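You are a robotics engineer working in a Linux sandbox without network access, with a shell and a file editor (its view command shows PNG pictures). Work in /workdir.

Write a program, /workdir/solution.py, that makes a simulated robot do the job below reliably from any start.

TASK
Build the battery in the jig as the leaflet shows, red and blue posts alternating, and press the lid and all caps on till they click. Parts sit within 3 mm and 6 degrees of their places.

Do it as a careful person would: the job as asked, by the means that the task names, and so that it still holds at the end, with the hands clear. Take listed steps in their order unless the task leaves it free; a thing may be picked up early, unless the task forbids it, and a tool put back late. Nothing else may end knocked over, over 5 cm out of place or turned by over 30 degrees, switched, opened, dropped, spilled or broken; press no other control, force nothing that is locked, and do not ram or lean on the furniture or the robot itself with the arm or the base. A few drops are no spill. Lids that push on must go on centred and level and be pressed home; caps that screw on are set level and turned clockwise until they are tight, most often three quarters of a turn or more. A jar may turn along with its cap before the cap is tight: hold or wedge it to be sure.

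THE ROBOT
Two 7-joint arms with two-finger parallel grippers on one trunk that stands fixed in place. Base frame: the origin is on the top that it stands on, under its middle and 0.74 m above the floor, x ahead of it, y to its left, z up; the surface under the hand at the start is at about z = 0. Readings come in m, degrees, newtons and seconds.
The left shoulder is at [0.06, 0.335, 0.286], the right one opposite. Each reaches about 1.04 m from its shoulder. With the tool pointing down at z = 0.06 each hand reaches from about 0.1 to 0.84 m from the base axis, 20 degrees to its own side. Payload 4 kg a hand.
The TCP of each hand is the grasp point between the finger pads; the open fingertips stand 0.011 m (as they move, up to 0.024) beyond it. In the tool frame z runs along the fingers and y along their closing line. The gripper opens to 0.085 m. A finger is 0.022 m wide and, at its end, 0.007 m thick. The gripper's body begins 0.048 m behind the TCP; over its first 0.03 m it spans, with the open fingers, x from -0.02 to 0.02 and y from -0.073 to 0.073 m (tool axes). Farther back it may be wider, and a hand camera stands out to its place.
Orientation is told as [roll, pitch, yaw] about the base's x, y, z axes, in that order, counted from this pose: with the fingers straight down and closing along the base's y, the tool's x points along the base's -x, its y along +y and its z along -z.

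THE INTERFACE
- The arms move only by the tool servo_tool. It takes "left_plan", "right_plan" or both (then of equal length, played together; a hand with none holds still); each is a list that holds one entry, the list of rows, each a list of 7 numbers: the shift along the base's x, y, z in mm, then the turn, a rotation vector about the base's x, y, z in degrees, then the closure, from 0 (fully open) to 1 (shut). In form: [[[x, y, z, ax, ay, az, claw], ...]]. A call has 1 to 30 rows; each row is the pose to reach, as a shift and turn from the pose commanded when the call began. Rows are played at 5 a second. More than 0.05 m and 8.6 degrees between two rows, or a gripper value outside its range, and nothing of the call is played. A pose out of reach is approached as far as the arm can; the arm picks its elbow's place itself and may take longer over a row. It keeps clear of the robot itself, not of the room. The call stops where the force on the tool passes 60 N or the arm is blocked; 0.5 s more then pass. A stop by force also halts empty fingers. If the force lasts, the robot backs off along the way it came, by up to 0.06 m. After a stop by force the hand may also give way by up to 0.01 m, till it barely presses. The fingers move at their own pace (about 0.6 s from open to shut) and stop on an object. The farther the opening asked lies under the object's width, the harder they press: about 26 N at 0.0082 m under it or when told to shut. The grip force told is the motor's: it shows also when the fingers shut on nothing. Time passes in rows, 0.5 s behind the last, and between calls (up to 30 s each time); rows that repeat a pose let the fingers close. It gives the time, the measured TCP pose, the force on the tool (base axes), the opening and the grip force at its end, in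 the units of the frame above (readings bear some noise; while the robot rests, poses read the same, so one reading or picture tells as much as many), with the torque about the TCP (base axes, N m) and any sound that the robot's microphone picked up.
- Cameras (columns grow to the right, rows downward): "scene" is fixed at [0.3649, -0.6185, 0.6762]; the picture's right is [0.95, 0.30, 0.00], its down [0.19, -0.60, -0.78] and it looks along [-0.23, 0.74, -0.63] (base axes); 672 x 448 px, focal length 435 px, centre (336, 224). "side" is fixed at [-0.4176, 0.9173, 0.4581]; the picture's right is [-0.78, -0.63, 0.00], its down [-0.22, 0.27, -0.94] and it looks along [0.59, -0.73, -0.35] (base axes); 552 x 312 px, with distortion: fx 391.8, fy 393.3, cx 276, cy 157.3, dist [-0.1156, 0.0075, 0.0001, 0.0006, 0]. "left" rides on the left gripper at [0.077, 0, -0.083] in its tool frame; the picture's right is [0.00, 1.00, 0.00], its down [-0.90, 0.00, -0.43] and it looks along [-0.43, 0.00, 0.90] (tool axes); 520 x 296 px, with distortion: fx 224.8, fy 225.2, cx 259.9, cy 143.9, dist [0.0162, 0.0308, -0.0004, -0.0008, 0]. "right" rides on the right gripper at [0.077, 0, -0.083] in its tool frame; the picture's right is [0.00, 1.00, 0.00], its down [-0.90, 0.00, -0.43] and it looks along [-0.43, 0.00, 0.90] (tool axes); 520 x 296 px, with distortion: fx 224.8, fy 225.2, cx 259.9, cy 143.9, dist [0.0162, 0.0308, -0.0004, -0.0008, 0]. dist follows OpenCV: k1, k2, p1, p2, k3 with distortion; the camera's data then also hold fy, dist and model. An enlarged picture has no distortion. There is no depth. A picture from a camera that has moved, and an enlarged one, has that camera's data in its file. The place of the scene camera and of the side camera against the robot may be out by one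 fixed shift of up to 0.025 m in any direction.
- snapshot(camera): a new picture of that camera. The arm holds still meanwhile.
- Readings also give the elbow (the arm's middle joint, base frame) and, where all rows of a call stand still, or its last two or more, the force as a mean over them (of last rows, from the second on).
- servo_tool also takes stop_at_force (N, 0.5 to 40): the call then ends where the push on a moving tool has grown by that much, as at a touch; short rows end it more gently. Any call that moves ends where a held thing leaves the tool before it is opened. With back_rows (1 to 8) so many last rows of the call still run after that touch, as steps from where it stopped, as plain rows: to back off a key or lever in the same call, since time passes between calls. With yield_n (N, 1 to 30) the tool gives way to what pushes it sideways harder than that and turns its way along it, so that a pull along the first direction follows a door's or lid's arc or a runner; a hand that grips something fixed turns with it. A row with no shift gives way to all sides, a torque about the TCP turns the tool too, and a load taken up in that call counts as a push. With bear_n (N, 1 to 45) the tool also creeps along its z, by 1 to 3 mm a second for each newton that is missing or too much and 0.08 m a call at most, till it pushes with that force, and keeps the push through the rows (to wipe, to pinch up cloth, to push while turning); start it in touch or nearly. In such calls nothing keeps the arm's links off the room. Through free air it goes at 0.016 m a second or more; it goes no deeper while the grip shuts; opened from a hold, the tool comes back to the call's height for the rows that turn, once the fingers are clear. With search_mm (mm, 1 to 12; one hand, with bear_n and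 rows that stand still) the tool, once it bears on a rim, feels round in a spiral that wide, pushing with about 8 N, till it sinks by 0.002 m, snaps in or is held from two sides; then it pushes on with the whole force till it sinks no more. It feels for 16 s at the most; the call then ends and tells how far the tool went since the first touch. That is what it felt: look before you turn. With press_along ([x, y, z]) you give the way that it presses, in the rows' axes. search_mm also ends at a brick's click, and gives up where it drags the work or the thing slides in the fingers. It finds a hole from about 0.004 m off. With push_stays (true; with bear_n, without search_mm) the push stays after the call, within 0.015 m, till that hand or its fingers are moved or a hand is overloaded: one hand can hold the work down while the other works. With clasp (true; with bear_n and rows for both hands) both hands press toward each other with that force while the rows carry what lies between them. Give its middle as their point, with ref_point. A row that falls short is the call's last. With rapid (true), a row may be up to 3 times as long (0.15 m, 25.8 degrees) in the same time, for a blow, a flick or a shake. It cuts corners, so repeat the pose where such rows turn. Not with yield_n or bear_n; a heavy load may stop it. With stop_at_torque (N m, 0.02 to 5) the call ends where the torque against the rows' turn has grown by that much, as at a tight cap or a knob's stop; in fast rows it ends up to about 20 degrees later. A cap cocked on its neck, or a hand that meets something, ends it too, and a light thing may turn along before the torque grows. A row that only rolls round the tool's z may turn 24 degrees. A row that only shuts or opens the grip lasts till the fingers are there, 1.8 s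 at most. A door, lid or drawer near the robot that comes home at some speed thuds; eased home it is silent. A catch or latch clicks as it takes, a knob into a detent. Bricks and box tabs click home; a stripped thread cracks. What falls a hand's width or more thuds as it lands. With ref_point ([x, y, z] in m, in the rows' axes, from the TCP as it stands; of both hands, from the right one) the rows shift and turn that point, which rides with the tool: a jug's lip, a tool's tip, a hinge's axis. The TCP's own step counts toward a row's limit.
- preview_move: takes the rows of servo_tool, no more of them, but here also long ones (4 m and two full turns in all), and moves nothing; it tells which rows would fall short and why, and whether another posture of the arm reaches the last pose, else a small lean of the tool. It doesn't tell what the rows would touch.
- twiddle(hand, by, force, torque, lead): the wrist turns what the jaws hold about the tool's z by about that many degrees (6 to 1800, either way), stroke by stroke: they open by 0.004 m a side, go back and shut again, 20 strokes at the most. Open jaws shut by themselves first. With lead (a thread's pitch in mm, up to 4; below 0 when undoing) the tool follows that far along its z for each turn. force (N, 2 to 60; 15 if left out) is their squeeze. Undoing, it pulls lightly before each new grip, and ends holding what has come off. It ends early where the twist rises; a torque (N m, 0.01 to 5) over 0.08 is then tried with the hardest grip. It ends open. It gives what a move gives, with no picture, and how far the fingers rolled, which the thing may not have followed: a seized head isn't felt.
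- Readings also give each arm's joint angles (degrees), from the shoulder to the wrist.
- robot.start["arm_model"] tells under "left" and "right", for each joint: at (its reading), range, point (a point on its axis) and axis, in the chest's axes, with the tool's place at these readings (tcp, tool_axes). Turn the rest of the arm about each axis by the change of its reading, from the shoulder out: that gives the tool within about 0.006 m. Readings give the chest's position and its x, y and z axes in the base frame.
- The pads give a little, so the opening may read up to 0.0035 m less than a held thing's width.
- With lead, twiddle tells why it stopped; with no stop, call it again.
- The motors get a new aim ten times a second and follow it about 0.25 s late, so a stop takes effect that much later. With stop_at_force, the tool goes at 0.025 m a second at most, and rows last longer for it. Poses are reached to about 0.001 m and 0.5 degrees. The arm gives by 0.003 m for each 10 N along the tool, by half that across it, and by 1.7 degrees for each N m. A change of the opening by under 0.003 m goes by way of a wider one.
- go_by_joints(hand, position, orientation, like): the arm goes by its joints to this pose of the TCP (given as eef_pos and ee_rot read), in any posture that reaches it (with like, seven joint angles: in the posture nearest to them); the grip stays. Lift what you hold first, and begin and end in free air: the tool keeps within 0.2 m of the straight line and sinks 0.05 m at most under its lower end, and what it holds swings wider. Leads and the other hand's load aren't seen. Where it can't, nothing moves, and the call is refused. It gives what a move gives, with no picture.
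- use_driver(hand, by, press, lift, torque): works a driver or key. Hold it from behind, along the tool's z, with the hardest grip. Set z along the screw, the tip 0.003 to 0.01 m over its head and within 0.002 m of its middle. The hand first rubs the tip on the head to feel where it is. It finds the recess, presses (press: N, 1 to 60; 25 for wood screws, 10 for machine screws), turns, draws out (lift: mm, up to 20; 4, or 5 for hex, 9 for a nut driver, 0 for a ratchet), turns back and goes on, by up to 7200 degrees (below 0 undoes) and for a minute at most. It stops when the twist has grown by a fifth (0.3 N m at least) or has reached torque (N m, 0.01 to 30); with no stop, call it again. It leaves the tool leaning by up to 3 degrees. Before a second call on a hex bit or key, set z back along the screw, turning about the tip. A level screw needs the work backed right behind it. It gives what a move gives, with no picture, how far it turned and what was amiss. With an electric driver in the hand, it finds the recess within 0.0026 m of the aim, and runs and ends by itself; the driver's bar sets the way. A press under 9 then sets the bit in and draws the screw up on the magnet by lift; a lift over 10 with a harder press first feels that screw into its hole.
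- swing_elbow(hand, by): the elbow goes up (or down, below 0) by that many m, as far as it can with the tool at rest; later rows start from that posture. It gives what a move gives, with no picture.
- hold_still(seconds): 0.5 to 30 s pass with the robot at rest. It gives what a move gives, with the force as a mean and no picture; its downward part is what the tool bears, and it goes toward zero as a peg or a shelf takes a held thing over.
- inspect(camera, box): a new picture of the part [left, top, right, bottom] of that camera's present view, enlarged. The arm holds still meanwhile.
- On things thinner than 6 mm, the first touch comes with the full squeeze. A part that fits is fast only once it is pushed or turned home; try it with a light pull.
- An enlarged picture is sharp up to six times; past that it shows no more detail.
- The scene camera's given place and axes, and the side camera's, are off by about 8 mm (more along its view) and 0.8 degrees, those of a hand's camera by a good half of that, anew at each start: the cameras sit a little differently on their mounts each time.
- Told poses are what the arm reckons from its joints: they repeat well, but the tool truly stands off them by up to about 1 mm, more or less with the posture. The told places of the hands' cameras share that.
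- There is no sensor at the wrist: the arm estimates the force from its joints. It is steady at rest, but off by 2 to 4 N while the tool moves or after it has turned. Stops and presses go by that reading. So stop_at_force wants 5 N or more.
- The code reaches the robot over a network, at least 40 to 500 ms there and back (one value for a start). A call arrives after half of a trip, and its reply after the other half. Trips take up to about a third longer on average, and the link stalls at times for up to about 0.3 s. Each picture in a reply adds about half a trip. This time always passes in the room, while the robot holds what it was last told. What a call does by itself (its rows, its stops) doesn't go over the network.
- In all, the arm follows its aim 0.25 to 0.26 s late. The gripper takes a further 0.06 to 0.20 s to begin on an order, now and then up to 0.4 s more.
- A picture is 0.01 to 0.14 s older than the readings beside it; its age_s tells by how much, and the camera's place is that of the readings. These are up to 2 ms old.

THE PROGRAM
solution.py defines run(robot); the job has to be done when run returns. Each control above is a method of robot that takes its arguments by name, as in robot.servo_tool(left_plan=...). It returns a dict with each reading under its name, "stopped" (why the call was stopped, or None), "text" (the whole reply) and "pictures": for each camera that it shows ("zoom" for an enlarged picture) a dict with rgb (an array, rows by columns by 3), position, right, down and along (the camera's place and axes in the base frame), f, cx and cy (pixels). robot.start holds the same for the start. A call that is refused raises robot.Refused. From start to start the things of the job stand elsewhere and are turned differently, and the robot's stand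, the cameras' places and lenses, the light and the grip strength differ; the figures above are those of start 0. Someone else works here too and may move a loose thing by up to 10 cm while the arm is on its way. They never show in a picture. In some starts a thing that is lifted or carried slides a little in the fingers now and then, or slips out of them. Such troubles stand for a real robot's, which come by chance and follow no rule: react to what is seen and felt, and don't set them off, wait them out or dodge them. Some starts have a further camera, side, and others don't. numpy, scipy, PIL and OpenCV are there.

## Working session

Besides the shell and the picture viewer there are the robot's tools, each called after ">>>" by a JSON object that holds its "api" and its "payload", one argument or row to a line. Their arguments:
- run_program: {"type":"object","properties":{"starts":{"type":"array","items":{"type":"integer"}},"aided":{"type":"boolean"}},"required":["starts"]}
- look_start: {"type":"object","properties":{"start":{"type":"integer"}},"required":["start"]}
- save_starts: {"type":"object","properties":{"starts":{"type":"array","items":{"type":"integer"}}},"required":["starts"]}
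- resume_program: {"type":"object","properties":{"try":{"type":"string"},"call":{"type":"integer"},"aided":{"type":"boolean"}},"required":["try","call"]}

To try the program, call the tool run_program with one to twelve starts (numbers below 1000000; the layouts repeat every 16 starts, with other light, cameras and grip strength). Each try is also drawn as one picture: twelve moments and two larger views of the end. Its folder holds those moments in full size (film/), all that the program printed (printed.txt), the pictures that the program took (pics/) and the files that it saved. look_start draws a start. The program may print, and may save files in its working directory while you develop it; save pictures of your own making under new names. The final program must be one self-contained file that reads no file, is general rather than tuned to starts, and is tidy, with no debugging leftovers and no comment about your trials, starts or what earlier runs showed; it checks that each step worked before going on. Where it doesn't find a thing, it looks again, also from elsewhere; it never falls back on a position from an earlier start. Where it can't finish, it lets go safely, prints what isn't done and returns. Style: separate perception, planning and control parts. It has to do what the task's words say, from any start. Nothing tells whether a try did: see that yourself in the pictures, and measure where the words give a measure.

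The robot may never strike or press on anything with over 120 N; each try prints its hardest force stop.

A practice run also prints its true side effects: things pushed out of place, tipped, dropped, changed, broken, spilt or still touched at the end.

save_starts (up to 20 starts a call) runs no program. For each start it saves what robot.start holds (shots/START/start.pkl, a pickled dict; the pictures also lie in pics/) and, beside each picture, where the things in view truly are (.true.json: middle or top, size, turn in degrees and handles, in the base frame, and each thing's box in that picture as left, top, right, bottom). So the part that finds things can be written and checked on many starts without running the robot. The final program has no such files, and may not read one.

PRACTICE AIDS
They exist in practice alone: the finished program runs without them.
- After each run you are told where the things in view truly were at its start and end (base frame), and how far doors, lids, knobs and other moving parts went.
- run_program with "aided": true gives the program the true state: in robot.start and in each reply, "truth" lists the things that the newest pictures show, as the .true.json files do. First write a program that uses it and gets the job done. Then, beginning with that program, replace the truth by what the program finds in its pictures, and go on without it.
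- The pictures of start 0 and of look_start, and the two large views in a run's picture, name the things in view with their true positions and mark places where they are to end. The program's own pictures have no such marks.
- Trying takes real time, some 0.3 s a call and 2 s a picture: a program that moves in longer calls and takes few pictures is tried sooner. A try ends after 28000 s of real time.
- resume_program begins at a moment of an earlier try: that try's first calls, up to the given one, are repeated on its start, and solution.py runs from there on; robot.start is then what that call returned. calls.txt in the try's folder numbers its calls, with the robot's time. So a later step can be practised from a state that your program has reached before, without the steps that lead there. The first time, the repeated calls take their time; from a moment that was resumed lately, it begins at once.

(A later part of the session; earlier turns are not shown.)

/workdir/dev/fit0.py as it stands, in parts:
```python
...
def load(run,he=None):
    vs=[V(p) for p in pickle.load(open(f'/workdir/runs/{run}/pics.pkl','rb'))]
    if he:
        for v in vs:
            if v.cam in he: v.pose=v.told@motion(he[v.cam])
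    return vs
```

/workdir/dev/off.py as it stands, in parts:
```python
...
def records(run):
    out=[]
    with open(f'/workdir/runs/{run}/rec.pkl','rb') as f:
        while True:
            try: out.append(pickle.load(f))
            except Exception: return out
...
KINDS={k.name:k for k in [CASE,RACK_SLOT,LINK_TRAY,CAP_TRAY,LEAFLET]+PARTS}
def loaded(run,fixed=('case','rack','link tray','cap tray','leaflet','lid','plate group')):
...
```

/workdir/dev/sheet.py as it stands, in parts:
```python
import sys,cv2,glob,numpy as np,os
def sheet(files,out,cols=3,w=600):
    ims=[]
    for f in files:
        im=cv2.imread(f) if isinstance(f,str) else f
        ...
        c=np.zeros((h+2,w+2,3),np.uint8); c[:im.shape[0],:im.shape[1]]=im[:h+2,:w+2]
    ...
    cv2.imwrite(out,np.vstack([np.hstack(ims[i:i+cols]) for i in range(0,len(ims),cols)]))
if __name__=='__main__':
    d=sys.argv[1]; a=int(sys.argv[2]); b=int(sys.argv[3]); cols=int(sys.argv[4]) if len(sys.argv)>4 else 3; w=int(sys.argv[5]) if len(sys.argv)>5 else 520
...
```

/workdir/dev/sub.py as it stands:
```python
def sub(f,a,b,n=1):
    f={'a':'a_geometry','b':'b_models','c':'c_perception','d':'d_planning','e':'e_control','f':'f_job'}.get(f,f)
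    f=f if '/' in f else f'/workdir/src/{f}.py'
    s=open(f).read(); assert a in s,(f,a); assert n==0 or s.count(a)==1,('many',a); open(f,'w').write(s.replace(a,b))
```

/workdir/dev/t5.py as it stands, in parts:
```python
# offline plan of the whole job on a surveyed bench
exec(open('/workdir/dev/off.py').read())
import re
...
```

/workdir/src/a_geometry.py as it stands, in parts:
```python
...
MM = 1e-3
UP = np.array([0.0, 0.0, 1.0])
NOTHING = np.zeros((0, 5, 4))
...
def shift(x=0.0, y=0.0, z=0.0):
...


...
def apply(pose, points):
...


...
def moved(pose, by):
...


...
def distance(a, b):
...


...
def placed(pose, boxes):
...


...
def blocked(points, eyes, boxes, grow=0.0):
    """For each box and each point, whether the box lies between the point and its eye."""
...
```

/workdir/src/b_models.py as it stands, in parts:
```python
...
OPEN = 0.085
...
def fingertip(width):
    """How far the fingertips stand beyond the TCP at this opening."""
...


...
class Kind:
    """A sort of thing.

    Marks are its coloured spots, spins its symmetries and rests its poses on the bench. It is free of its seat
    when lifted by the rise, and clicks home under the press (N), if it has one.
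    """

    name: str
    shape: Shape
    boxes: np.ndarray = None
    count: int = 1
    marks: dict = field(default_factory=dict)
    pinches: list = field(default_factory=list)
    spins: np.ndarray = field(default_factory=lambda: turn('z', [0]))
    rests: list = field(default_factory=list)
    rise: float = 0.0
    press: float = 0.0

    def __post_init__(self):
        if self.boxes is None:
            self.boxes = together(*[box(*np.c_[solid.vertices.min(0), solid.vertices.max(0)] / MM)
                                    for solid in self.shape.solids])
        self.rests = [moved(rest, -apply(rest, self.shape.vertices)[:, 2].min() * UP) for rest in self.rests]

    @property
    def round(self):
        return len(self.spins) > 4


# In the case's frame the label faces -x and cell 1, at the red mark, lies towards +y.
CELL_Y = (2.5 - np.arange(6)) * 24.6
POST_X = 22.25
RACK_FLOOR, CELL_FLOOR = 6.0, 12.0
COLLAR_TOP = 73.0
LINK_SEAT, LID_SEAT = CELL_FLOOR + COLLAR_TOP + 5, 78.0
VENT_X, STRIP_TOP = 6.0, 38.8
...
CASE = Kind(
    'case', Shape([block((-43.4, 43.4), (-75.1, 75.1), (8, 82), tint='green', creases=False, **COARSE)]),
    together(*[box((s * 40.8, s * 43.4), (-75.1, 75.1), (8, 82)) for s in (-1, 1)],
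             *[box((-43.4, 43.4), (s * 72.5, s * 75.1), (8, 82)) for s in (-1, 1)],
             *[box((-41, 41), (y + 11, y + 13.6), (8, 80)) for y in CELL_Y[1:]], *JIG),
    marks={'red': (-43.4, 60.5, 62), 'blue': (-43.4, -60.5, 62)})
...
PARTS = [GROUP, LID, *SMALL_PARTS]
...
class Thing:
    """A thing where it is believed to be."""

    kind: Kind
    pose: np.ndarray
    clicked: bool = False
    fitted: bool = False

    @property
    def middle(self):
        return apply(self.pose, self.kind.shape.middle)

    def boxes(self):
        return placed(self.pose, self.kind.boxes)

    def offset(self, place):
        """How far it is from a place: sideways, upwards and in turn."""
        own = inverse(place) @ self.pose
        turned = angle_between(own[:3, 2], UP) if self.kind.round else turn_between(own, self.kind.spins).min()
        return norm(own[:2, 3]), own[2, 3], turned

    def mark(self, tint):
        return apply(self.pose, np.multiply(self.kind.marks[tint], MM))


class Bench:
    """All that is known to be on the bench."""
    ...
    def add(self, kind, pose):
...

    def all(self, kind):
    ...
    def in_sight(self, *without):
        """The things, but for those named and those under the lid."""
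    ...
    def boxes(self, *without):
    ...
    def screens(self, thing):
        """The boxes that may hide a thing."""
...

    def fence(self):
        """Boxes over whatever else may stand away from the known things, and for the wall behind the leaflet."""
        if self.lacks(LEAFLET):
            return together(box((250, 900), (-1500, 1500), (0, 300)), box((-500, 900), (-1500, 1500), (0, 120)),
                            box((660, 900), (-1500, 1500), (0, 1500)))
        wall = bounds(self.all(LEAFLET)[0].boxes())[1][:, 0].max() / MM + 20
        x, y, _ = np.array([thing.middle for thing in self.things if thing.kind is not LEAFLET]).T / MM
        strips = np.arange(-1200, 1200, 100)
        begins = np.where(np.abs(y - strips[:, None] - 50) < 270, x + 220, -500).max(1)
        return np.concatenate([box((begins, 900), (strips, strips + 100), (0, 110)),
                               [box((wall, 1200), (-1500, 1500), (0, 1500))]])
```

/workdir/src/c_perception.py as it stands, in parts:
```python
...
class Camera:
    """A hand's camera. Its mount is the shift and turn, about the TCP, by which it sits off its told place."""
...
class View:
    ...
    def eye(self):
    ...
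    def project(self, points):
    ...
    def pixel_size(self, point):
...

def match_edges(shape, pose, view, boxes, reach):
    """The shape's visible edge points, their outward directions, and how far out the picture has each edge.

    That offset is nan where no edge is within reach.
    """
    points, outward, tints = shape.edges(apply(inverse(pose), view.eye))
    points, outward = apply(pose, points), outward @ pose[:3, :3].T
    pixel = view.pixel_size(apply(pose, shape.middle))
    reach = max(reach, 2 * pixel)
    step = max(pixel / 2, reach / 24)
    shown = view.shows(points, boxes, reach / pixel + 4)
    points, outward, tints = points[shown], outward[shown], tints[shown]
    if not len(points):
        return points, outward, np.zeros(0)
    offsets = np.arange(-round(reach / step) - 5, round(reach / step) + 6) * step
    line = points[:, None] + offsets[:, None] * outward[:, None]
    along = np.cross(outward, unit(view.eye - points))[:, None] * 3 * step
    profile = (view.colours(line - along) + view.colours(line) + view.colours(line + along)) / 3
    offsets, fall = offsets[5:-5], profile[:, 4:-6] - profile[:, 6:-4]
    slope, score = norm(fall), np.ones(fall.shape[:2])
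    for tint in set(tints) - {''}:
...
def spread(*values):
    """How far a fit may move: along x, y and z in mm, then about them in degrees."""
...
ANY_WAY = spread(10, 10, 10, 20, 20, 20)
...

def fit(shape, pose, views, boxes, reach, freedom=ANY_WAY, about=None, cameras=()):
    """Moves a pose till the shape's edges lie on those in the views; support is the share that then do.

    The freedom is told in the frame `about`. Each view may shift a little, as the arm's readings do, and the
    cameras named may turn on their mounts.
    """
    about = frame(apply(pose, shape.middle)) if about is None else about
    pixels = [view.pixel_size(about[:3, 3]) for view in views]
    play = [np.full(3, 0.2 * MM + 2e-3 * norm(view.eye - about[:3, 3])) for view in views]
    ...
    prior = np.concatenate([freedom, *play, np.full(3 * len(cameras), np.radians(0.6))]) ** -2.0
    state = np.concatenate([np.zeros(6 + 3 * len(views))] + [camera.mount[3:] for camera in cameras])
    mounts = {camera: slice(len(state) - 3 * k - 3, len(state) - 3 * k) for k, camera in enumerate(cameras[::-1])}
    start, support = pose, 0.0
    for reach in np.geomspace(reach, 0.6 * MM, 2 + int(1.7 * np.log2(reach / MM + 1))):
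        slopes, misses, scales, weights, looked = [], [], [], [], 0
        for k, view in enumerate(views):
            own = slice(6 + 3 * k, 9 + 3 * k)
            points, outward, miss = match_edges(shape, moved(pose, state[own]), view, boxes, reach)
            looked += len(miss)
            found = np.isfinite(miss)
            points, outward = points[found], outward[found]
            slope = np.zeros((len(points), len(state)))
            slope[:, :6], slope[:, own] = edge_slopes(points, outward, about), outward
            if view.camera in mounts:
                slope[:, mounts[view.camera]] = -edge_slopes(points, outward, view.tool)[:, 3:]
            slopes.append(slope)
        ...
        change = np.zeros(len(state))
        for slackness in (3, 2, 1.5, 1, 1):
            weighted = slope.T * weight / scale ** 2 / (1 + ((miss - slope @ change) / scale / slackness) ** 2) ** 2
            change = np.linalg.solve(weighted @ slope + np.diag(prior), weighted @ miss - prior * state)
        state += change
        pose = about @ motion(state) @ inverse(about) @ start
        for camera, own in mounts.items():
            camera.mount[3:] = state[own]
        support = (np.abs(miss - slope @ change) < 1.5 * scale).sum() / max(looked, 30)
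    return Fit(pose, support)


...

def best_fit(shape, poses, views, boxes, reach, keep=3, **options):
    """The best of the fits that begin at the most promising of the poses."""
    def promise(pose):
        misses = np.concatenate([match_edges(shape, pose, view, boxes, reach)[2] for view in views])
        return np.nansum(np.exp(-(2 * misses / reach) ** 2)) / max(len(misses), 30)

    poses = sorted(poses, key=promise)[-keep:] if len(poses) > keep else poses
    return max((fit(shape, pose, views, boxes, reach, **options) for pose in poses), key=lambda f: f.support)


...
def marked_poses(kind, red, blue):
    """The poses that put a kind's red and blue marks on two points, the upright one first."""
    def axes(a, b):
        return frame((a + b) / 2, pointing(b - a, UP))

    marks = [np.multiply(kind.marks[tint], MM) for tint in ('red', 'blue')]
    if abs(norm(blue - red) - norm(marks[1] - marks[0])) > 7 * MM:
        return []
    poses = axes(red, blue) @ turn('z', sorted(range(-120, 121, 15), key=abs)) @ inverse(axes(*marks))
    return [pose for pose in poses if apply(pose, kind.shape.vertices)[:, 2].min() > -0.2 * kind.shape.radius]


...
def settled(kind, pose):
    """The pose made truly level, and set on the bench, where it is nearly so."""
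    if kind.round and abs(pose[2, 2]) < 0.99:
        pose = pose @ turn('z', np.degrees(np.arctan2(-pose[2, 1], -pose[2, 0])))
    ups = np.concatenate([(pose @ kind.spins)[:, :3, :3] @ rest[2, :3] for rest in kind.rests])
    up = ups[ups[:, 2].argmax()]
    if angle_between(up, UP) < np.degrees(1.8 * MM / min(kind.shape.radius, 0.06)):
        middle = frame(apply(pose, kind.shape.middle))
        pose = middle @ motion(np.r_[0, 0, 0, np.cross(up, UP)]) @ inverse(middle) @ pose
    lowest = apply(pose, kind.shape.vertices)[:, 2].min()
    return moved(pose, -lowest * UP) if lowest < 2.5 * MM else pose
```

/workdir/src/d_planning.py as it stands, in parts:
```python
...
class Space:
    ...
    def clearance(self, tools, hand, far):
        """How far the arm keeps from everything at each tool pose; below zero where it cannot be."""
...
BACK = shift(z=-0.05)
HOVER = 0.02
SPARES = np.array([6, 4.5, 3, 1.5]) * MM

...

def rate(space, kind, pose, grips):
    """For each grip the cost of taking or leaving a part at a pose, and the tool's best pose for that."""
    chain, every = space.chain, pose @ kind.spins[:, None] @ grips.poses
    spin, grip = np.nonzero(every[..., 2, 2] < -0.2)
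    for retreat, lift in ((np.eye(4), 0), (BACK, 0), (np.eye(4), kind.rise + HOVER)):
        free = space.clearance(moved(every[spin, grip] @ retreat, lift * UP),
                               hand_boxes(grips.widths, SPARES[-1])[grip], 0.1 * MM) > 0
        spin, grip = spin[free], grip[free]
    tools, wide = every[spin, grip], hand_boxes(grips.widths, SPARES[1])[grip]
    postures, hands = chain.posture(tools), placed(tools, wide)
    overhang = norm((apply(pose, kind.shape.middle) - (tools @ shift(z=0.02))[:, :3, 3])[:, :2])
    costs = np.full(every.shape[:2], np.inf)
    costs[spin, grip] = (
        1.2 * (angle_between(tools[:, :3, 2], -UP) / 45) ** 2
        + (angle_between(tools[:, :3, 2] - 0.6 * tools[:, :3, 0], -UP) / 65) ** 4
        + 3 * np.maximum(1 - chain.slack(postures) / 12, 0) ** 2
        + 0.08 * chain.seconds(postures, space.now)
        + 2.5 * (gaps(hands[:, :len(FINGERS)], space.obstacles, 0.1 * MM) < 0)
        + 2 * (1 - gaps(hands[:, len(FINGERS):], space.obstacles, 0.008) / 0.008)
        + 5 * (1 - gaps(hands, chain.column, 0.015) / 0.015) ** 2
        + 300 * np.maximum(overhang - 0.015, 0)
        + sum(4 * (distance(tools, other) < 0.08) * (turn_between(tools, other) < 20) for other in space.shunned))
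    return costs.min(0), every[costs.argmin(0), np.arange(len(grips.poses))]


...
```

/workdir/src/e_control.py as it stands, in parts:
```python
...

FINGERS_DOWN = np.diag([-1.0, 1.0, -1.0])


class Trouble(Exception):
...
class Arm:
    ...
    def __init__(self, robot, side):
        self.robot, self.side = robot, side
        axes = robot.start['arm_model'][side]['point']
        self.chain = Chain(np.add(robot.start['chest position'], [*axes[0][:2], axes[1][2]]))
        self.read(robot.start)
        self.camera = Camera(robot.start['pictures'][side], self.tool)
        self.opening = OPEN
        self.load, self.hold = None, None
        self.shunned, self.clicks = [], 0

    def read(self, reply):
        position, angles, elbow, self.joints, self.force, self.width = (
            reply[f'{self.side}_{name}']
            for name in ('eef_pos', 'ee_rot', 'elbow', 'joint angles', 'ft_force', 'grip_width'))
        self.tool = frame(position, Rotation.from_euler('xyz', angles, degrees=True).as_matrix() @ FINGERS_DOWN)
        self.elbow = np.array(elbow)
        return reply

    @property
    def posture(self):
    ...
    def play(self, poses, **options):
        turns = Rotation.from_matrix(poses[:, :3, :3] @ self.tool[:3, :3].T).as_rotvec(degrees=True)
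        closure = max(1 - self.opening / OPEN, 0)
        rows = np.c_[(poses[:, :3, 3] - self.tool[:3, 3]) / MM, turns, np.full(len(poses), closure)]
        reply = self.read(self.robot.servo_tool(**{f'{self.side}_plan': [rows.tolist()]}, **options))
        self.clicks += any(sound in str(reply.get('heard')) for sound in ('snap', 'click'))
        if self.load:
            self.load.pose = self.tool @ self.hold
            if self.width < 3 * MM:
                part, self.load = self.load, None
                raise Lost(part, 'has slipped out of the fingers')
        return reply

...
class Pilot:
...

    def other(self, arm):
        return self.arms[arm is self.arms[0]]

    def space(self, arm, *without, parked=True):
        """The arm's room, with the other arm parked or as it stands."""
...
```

```bash
cd /workdir && python3 - <<'E'
import json,glob,collections
for s in range(16):
    T={}
    for f in glob.glob(f'shots/{s}/pics/*.true.json')+glob.glob(f'shots/{s}/*.true.json'):
        d=json.load(open(f)); d=d if isinstance(d,list) else d.get('things',d)
        for t in d: T[(t['name'],tuple(t.get('centre',t.get('top',[0,0,0]))))]=t
    c=collections.Counter((n.split()[-2][:4]+' '+n.split()[-1] if ' ' in n else n, round(p[2]*1e3), t.get('tilt')) for (n,p),t in T.items())
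    print(s,'; '.join(f'{k[0]} z{k[1]} t{k[2]} x{v}' for k,v in sorted(c.items(),key=str)))
E
python3 - <<'E'
exec(open('/workdir/dev/off.py').read())
import collections
c=collections.Counter()
for run in ('018_start0','018_start6','018_start13','018_start15'):
    for n,kw,r in records(run):
        if r.get('heard'): c[(n,repr(r['heard']))]+=1
print(c)
E
```

```text
0 batt lid z20 t0 x1; cell link z17 t16 x1; cell link z5 t0 x4; plat group z50 t0 x6; vent cap z11 t0 x4
1 batt lid z20 t0 x1; cell link z12 t22 x1; cell link z5 t0 x4; plat group z50 t0 x6; vent cap z11 t0 x3; vent cap z14 t152 x1
2 batt lid z20 t0 x1; cell link z5 t0 x5; plat group z50 t0 x6; vent cap z11 t0 x1; vent cap z11 t180 x1; vent cap z17 t0 x1; vent cap z9 t90 x1
3 batt lid z20 t0 x1; cell link z5 t0 x4; cell link z5 t180 x1; plat group z50 t0 x6; vent cap z11 t0 x2; vent cap z11 t180 x1; vent cap z17 t0 x1
4 batt lid z20 t0 x1; cell link z5 t0 x5; plat group z50 t0 x6; vent cap z11 t0 x2; vent cap z17 t0 x1; vent cap z19 t0 x1
5 batt lid z20 t0 x1; cell link z5 t0 x5; plat group z50 t0 x6; vent cap z11 t0 x4
6 batt lid z20 t0 x1; cell link z5 t0 x5; plat group z50 t0 x6; vent cap z11 t0 x4
7 batt lid z20 t0 x1; cell link z10 t16 x1; cell link z5 t0 x4; plat group z50 t0 x6; vent cap z11 t0 x4
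8 batt lid z20 t0 x1; cell link z5 t0 x4; cell link z8 t9 x1; plat group z50 t0 x6; vent cap z11 t0 x3; vent cap z17 t0 x1
9 batt lid z20 t0 x1; cell link z5 t0 x3; cell link z8 t24 x1; cell link z8 t90 x1; plat group z50 t0 x6; vent cap z11 t0 x3; vent cap z17 t0 x1
10 batt lid z20 t0 x1; cell link z10 t14 x1; cell link z5 t0 x4; plat group z50 t0 x6; vent cap z11 t0 x3; vent cap z11 t180 x1
11 batt lid z20 t0 x1; cell link z5 t0 x5; plat group z50 t0 x6; vent cap z11 t0 x4
12 batt lid z20 t0 x1; cell link z19 t0 x1; cell link z5 t0 x3; cell link z8 t90 x1; plat group z50 t0 x6; vent cap z11 t0 x4
13 batt lid z20 t0 x1; cell link z10 t14 x1; cell link z5 t0 x4; plat group z50 t0 x6; vent cap z11 t0 x3; vent cap z17 t0 x1
14 batt lid z20 t0 x1; cell link z13 t0 x1; cell link z13 t24 x1; cell link z5 t0 x3; plat group z50 t0 x6; vent cap z11 t0 x3; vent cap z9 t90 x1
15 batt lid z20 t0 x1; cell link z5 t0 x5; plat group z50 t0 x6; vent cap z11 t0 x3; vent cap z14 t150 x1
Counter({('servo_tool', "'snap'"): 20, ('servo_tool', "'pop'"): 2, ('servo_tool', "'thud'"): 2, ('servo_tool', "'snap, pop'"): 1})
```

```bash
cd /workdir && cp -r src /tmp/src_018 && python3 - <<'E'
exec(open('dev/sub.py').read())
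# backdrop
sub('c','''def match_edges(shape, pose, view, boxes, reach):
    """The shape's visible edge points, their outward directions, and how far out the picture has each edge.

    That offset is nan where no edge is within reach.
    """''','''def match_edges(shape, pose, view, boxes, reach, backdrop=NOTHING):
    """The shape's visible edge points, their outward directions, and how far out the picture has each edge.

    That offset is nan where no edge is within reach. Coloured edges do not show before the backdrop's boxes.
    """''')
sub('c','''    points, outward, tints = points[shown], outward[shown], tints[shown]
''','''    shown &= (tints == '') | ~blocked(points + 0.5 * MM * outward, 3 * points - 2 * view.eye, backdrop).any(0)
    points, outward, tints = points[shown], outward[shown], tints[shown]
''')
sub('c','def fit(shape, pose, views, boxes, reach, freedom=ANY_WAY, about=None, cameras=()):','def fit(shape, pose, views, boxes, reach, freedom=ANY_WAY, about=None, cameras=(), backdrop=NOTHING):')
sub('c','match_edges(shape, moved(pose, state[own]), view, boxes, reach)','match_edges(shape, moved(pose, state[own]), view, boxes, reach, backdrop)')
sub('c','def best_fit(shape, poses, views, boxes, reach, keep=3, **options):','def best_fit(shape, poses, views, boxes, reach, keep=3, backdrop=NOTHING, **options):')
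sub('c','match_edges(shape, pose, view, boxes, reach)[2] for','match_edges(shape, pose, view, boxes, reach, backdrop)[2] for')
sub('c','''    return max((fit(shape, pose, views, boxes, reach, **options) for pose in poses), key=lambda f: f.support)''','''    return max((fit(shape, pose, views, boxes, reach, backdrop=backdrop, **options) for pose in poses),
               key=lambda found: found.support)''')
sub('b','''    def fence(self):''','''    def backdrop(self, kind, *without):
        """The boxes of those pieces of parts that have the colours of a kind."""
        return np.array([piece for part in self.in_sight(*without) if part.kind in PARTS
                         for piece, solid in zip(part.boxes(), part.kind.shape.solids)
                         if solid.tint in kind.marks]).reshape(-1, 5, 4)

    def fence(self):''')
E
cat > dev/t8.py <<'E'
# re-run the recorded refits with the present code
exec(open('/workdir/dev/off.py').read())
def states(run):
    out=[]
    with open(f'/workdir/runs/{run}/states.pkl','rb') as f:
        while True:
            try: out.append(pickle.load(f))
            except Exception: return out
def cases(run):
    V,pilot,_=loaded(run); S=states(run)
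    for n,name,old,new,scr in pickle.load(open(f'/workdir/runs/{run}/fits.pkl','rb')):
        st=[s for s in S if s['n']<n][-1]; b=Bench(); b.things=[Thing(KINDS[t[0]],t[1],fitted=t[-1]) for t in st['things']]
        held=[b.things[a[3]] for a in st['arms'] if a[3] is not None]; v=V[n]
        for a in st['arms']:
            if a[3] is not None: b.things[a[3]].pose=v.tool@a[4]
        if held and held[0].kind.name==name: th=held[0]
        else:
            c=b.all(KINDS[name]); th=min(c,key=lambda t:distance(t.pose,old)) if c else None
            if th is None or distance(th.pose,old)>.012: th=b.add(KINDS[name],old)
        th.pose=old; yield n,v,b,th,new,bool(held) and th is held[0] and distance(old,v.tool@[a[4] for a in st['arms'] if a[3] is not None][0])<.012
def redo(v,b,th,held,**k):
    o=dict(freedom=spread(2,1,2,1.5,8,1.5),about=v.tool@shift(z=fingertip(v.width)-4*MM)) if held else dict(freedom=spread(6,6,.3,3,3,10))
    return best_fit(th.kind.shape,[th.pose],[v],b.screens(th),5*MM,**o,**k)
if __name__=='__main__' and len(sys.argv)>1:
    ims=[]
    for run in sys.argv[1:]:
        for n,v,b,th,new,held in cases(run):
            if th.kind is CASE: continue
            f0=redo(v,b,th,held); f1=redo(v,b,th,held,backdrop=b.backdrop(th.kind,th))
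            if min(f0.support,f1.support)<.66:
                P,_,m=match_edges(th.kind.shape,f1.pose,v,b.screens(th),.6*MM,b.backdrop(th.kind,th))
                print(run,n,th.kind.name,'held'*held,f'{f0.support:.2f} -> {f1.support:.2f}',len(P))
                if f1.support<.66:
                    im=cv2.resize(v.rgb[...,::-1],None,fx=1,fy=1)
                    for p,k in zip(v.project(P),m): cv2.circle(im,tuple(np.round(p).astype(int)),1,(255,255,0) if abs(k)<max(.3*MM,1.2*v.pixel_size(th.middle)) else (255,0,255),-1)
                    cv2.putText(im,f'{run[4:]} {n}',(4,20),0,.7,(255,0,255),2); ims.append(im)
    pickle.dump(ims,open('/tmp/ims.pkl','wb'))
E
python3 dev/t8.py 018_start0 018_start6 018_start13 018_start15; cat dev/sheet.py
```

```text
import sys,cv2,glob,numpy as np,os
def sheet(files,out,cols=3,w=600):
    ims=[]
    for f in files:
        im=cv2.imread(f) if isinstance(f,str) else f
        h=int(w*296/520); s=min(w/im.shape[1],h/im.shape[0]); im=cv2.resize(im,None,fx=s,fy=s,interpolation=cv2.INTER_AREA if s<1 else cv2.INTER_CUBIC)
        c=np.zeros((h+2,w+2,3),np.uint8); c[:im.shape[0],:im.shape[1]]=im[:h+2,:w+2]
        if isinstance(f,str): cv2.putText(c,os.path.basename(f)[:-4],(4,14),0,.45,(255,0,255),1)
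        ims.append(c)
    while len(ims)%cols: ims.append(ims[0]*0)
    cv2.imwrite(out,np.vstack([np.hstack(ims[i:i+cols]) for i in range(0,len(ims),cols)]))
if __name__=='__main__':
    d=sys.argv[1]; a=int(sys.argv[2]); b=int(sys.argv[3]); cols=int(sys.argv[4]) if len(sys.argv)>4 else 3; w=int(sys.argv[5]) if len(sys.argv)>5 else 520
    f=sorted([x for x in glob.glob(d+'/pics/*.png') if not os.path.basename(x).startswith('000')],key=lambda x:int(os.path.basename(x).split('_')[0]))
    print(len(f)); sheet(f[a:b],sys.argv[6] if len(sys.argv)>6 else '/workdir/dev/a.png',cols,w)Traceback (most recent call last):
  File "/workdir/dev/t8.py", line 32, in <module>
    print(run,n,th.kind.name,'held'*held,f'{f0.support:.2f} -> {f1.support:.2f}',len(P))
                             ~~~~~~^~~~~
TypeError: can't multiply sequence by non-int of type 'numpy.bool'
```

```bash
cd /workdir && sed -i "s/'held'\*held/'held'*int(held)/" dev/t8.py && python3 dev/t8.py 018_start0 018_start6 018_start13 018_start15 && python3 -c "
import pickle,sys; sys.path.insert(0,'dev')
from sheet import sheet
sheet(pickle.load(open('/tmp/ims.pkl','rb'))[:12],'dev/a.png',3,480)"
```

```text
018_start0 248 plate group held 0.48 -> 0.46 276
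018_start0 250 plate group held 0.49 -> 0.49 274
018_start0 293 plate group held 0.52 -> 0.48 330
018_start0 295 plate group held 0.45 -> 0.47 329
018_start0 338 plate group  0.42 -> 0.42 465
018_start0 569 vent cap  0.50 -> 0.50 50
018_start0 604 vent cap  0.60 -> 0.60 35
018_start0 658 vent cap held 0.44 -> 0.30 12
018_start0 660 vent cap held 0.37 -> 0.27 13
018_start6 188 plate group held 0.62 -> 0.61 318
018_start6 312 cell link  0.62 -> 0.62 153
018_start6 383 vent cap held 0.43 -> 0.40 14
018_start6 385 vent cap held 0.43 -> 0.40 14
018_start6 396 vent cap held 0.66 -> 0.66 34
018_start6 414 vent cap  0.72 -> 0.22 45
018_start6 444 vent cap held 0.81 -> 0.60 20
018_start6 458 vent cap  0.64 -> 0.70 43
018_start6 464 vent cap held 0.64 -> 0.47 17
018_start6 551 red terminal cap  0.42 -> 0.84 65
018_start13 205 plate group  0.52 -> 0.52 372
018_start13 290 cell link  0.51 -> 0.59 138
018_start13 369 cell link held 0.66 -> 0.71 133
018_start13 410 lid  0.53 -> 0.53 457
018_start15 236 plate group  0.65 -> 0.65 477
018_start15 284 plate group held 0.50 -> 0.50 257
018_start15 286 plate group held 0.54 -> 0.52 257
018_start15 364 cell link  0.00 -> 0.00 171
018_start15 393 cell link  0.63 -> 0.64 171
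018_start15 417 cell link  0.65 -> 0.65 171
018_start15 430 cell link  0.66 -> 0.66 164
018_start15 520 cell link  0.10 -> 0.10 192
```

View /workdir/dev/a.png

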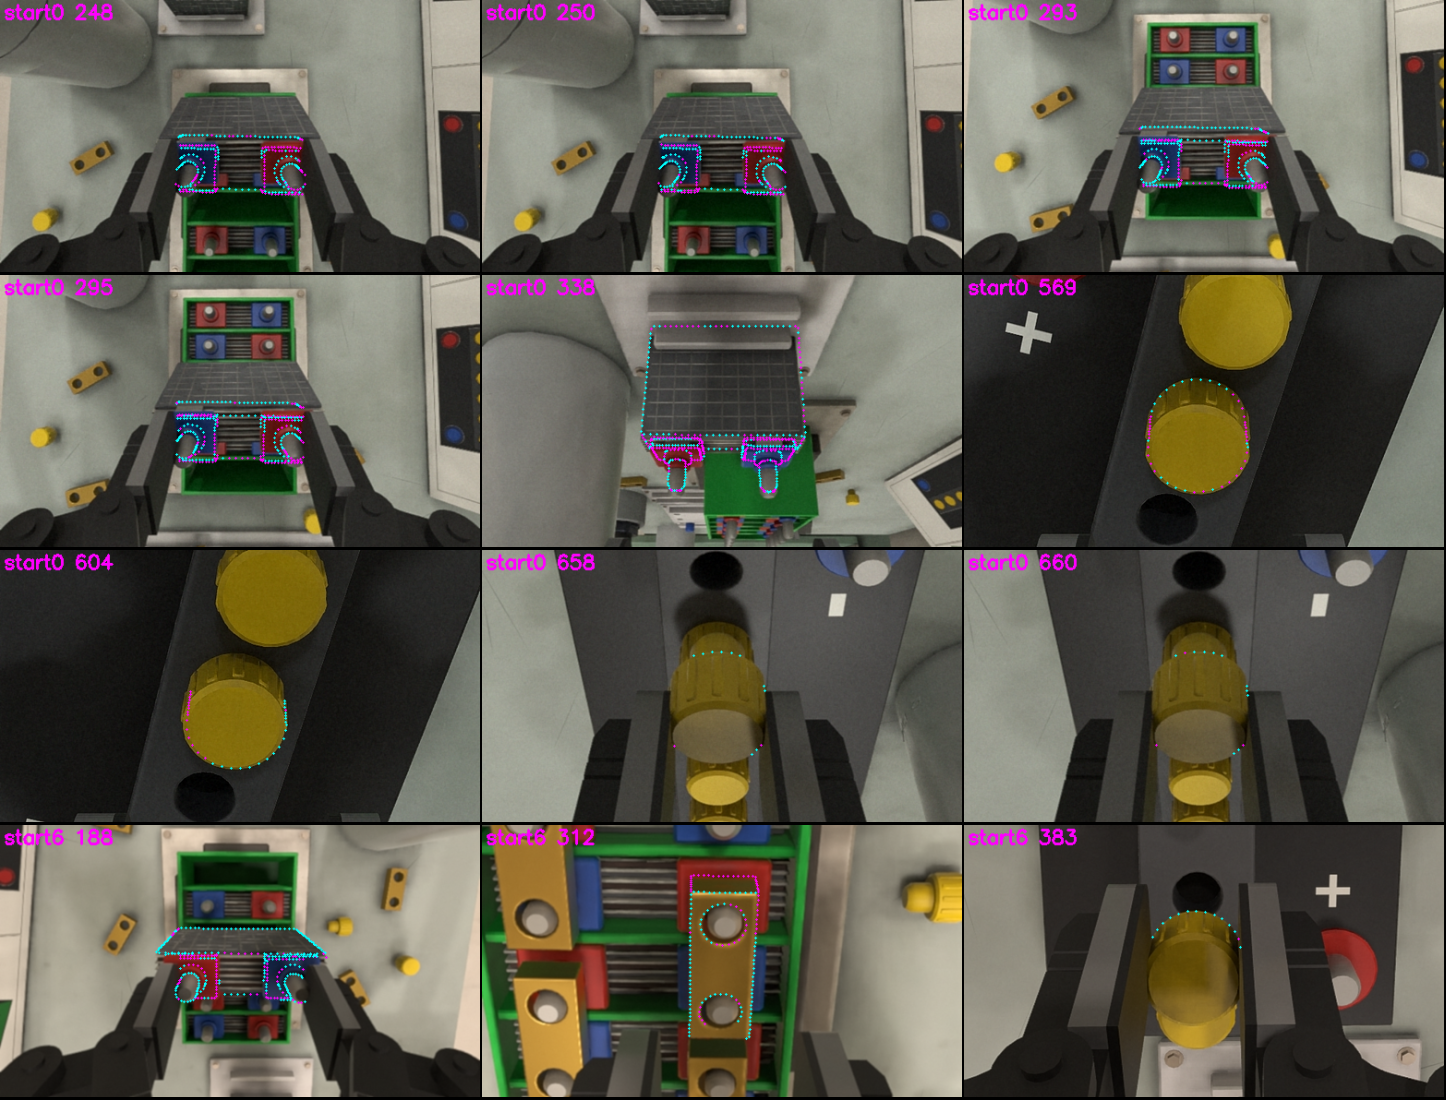

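```bash
cd /workdir && python3 - <<'E'
exec(open('dev/sub.py').read())
sub('c','''        support = (np.abs(miss - slope @ change) < 1.5 * scale).sum() / max(looked, 30)
''','''        met = np.abs(miss - slope @ change) < np.maximum(1.5 * scale, 0.55 * MM / len(views))
        support = met.sum() / max(looked, min(12 * len(views), 30))
''')
sub('b',"LINK_SEAT, LID_SEAT = CELL_FLOOR + COLLAR_TOP + 5, 78.0","LINK_SEAT, LID_SEAT = CELL_FLOOR + COLLAR_TOP + 5, 77.3")
sub('b','''    clicked: bool = False
''','')
sub('b','''    def boxes(self):
        return placed(self.pose, self.kind.boxes)
''','''    def boxes(self):
        return placed(self.pose, self.kind.boxes)
''')
sub('b','''        self.rests = [moved(rest, -apply(rest, self.shape.vertices)[:, 2].min() * UP) for rest in self.rests]
''','''        self.rests = [moved(rest, -self.lowest(rest) * UP) for rest in self.rests]

    def lowest(self, pose):
        return apply(pose, self.shape.vertices)[:, 2].min()
''')
sub('c','''if apply(pose, kind.shape.vertices)[:, 2].min() > -0.2 * kind.shape.radius]''','''if kind.lowest(pose) > -0.2 * kind.shape.radius]''')
sub('c','''    lowest = apply(pose, kind.shape.vertices)[:, 2].min()
''','''    lowest = kind.lowest(pose)
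''')
# planning: small lift for parts that lie on the bench
sub('d','''HOVER = 0.02
''','''HOVER, LEAST_LIFT = 0.02, 0.008
''')
sub('d','''def rate(space, kind, pose, grips):''','''def free_lift(space, tool, hand, most):
    """How far the hand can go straight up."""
    lifts = np.linspace(LEAST_LIFT, most, 6)
    clear = space.clearance(moved(tool, lifts[:, None] * UP), hand, 6 * MM)
    return lifts[np.argmin(np.r_[clear > clear[0] - 0.5 * MM, False]) - 1]


def rate(space, kind, pose, grips):''')
sub('d','''    for retreat, lift in ((np.eye(4), 0), (BACK, 0), (np.eye(4), kind.rise + HOVER)):''','''    for retreat, lift in ((np.eye(4), 0), (BACK, 0), (np.eye(4), needed_lift(kind, pose))):''')
sub('d','''def free_lift(space, tool, hand, most):
    """How far the hand can go straight up."""
    lifts = np.linspace(LEAST_LIFT, most, 6)
''','''def needed_lift(kind, pose):
    return LEAST_LIFT if kind.lowest(pose) < MM else kind.rise + HOVER


def free_lift(space, tool, hand, part):
    """How far the hand is to take a part straight up."""
    lifts = np.linspace(needed_lift(part.kind, part.pose), part.kind.rise + HOVER, 6)
''')
sub('e','''        self.clicks += any(sound in str(reply.get('heard')) for sound in ('snap', 'click'))
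''','')
sub('e','''        self.elbow = np.array(elbow)
        return reply
''','''        self.elbow = np.array(elbow)
        self.clicks += sum(value * str(reply.get('heard')).count(sound) for sound, value in CLICKS.items())
        return reply
''')
sub('e','''FINGERS_DOWN = np.diag([-1.0, 1.0, -1.0])
''','''FINGERS_DOWN = np.diag([-1.0, 1.0, -1.0])
CLICKS = {'snap': 1, 'click': 1, 'pop': -1}
''')
sub('e','''        self.read(robot.start)
        self.camera = Camera(robot.start['pictures'][side], self.tool)
        self.opening = OPEN
        self.load, self.hold = None, None
        self.shunned, self.clicks = [], 0
''','''        self.opening = OPEN
        self.load, self.hold = None, None
        self.shunned, self.clicks = [], 0
        self.read(robot.start)
        self.camera = Camera(robot.start['pictures'][side], self.tool)
''')
sub('e','''    def other(self, arm):
        return self.arms[arm is self.arms[0]]
''','''    @property
    def clicks(self):
        """How many parts have been heard to click home and not to come loose again."""
        return sum(arm.clicks for arm in self.arms)

    def other(self, arm):
        return self.arms[arm is self.arms[0]]
''')
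E
python3 dev/t8.py 018_start0 018_start6 018_start13 018_start15; cat dev/t5.py
```

```text
018_start0 248 plate group held 0.52 -> 0.50 276
018_start0 250 plate group held 0.54 -> 0.50 274
018_start0 293 plate group held 0.57 -> 0.56 330
018_start0 295 plate group held 0.52 -> 0.51 329
018_start0 338 plate group  0.42 -> 0.42 465
018_start0 604 vent cap  0.66 -> 0.66 35
018_start0 658 vent cap held 0.56 -> 0.75 12
018_start0 660 vent cap held 0.43 -> 0.67 13
018_start6 383 vent cap held 0.54 -> 0.92 14
018_start6 385 vent cap held 0.54 -> 0.92 14
018_start6 414 vent cap  0.94 -> 0.22 45
018_start6 551 red terminal cap  0.54 -> 0.96 65
018_start13 205 plate group  0.52 -> 0.52 372
018_start13 410 lid  0.53 -> 0.53 457
018_start15 236 plate group  0.65 -> 0.65 477
018_start15 284 plate group held 0.52 -> 0.52 257
018_start15 286 plate group held 0.55 -> 0.54 257
018_start15 364 cell link  0.00 -> 0.00 171
018_start15 520 cell link  0.16 -> 0.16 192
# offline plan of the whole job on a surveyed bench
exec(open('/workdir/dev/off.py').read())
import re
def full_bench(st):
    run=f'012_start{st}'; vs,pilot,bench=loaded(run); fn=f'runs/{run}/small.pkl'
    if not os.path.exists(fn):
        out=[]; L=open(f'runs/{run}/log.txt').read()
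        for tint,p,ns in re.findall(r'find_small (\w+) \[(.*?)\] views (\[.*?\])',L):
            spot=Spot(tint,np.array(p.split(),float)*1e-3,4); views=[vs[n] for n in eval(ns)]
            kind,f=find_small([k for k in SMALL_PARTS if tint in k.marks],spot,views,bench.things,bench.boxes())
            if kind: out.append((kind.name,settled(kind,f.pose)))
        pickle.dump(out,open(fn,'wb'))
    for n,P in pickle.load(open(fn,'rb')): bench.add(KINDS[n],P)
    return pilot,bench
lean=lambda T: round(float(angle_between(T[:3,2],-UP)))
if __name__=='__main__':
  for k in PARTS: print(k.name,len(grips_for(k).poses),end='; ')
  for st in map(int,sys.argv[1:]):
    pilot,bench=full_bench(st); print('\nstart',st)
    for a in pilot.arms: a.tool=a.chain.parked(); a.joints=np.zeros(7)
    for seat in leaflet_steps():
        t=time.process_time(); kind=seat.kind; goal=bench.place_of(seat); txt=''
        if not bench.loose(kind): print('none'); continue
        for rep in range(4):
            ways=Ways(kind,[goal],pilot.spaces())
            m=min((best_move(pilot.spaces(p),p,grips_for(kind),ways.onward) for p in bench.loose(kind)),key=lambda m:m.cost)
            if m.cost>8:
                ways=Ways(kind,[goal]+resting_poses(kind,bench,pilot.spaces()),pilot.spaces()); txt+=f' (direct {m.cost:.1f})'
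                m=min((best_move(pilot.spaces(p),p,grips_for(kind),ways.onward) for p in bench.loose(kind)),key=lambda m:m.cost)
            if m.cost>16:
                txt+=f' (coarse {m.cost:.1f})'; m=min((best_move(pilot.spaces(p),p,grips_for(kind,5),ways.onward) for p in bench.loose(kind)),key=lambda m:m.cost)
            if not np.isfinite(m.cost): m.part=bench.loose(kind)[0]; txt+=' NO WAY '+_p(m.part.pose); m.part.pose=goal; break
            arm=pilot.arms[m.arm]; hold=inverse(m.tool)@m.part.pose; arm.tool=m.tool; arm.load=m.part
            c,k,T=ways.place(pilot.space(arm),hold,m.width); arm.load=None; arm.tool=T
            txt+=f' {m.cost:.1f} {arm.side[0]} tilt{angle_between(m.part.pose[:3,2],UP):.0f} w{m.width*1e3:.0f} {lean(m.tool)}>{lean(T)}'; m.part.pose=T@hold
            if k==0: break
            txt+=f' via {(m.part.pose[:2,3]*1e3).round()}'
        m.part.fitted=True
        if 'direct' in txt: print(f'  {seat.name}:{txt} cpu {time.process_time()-t:.1f}')
```

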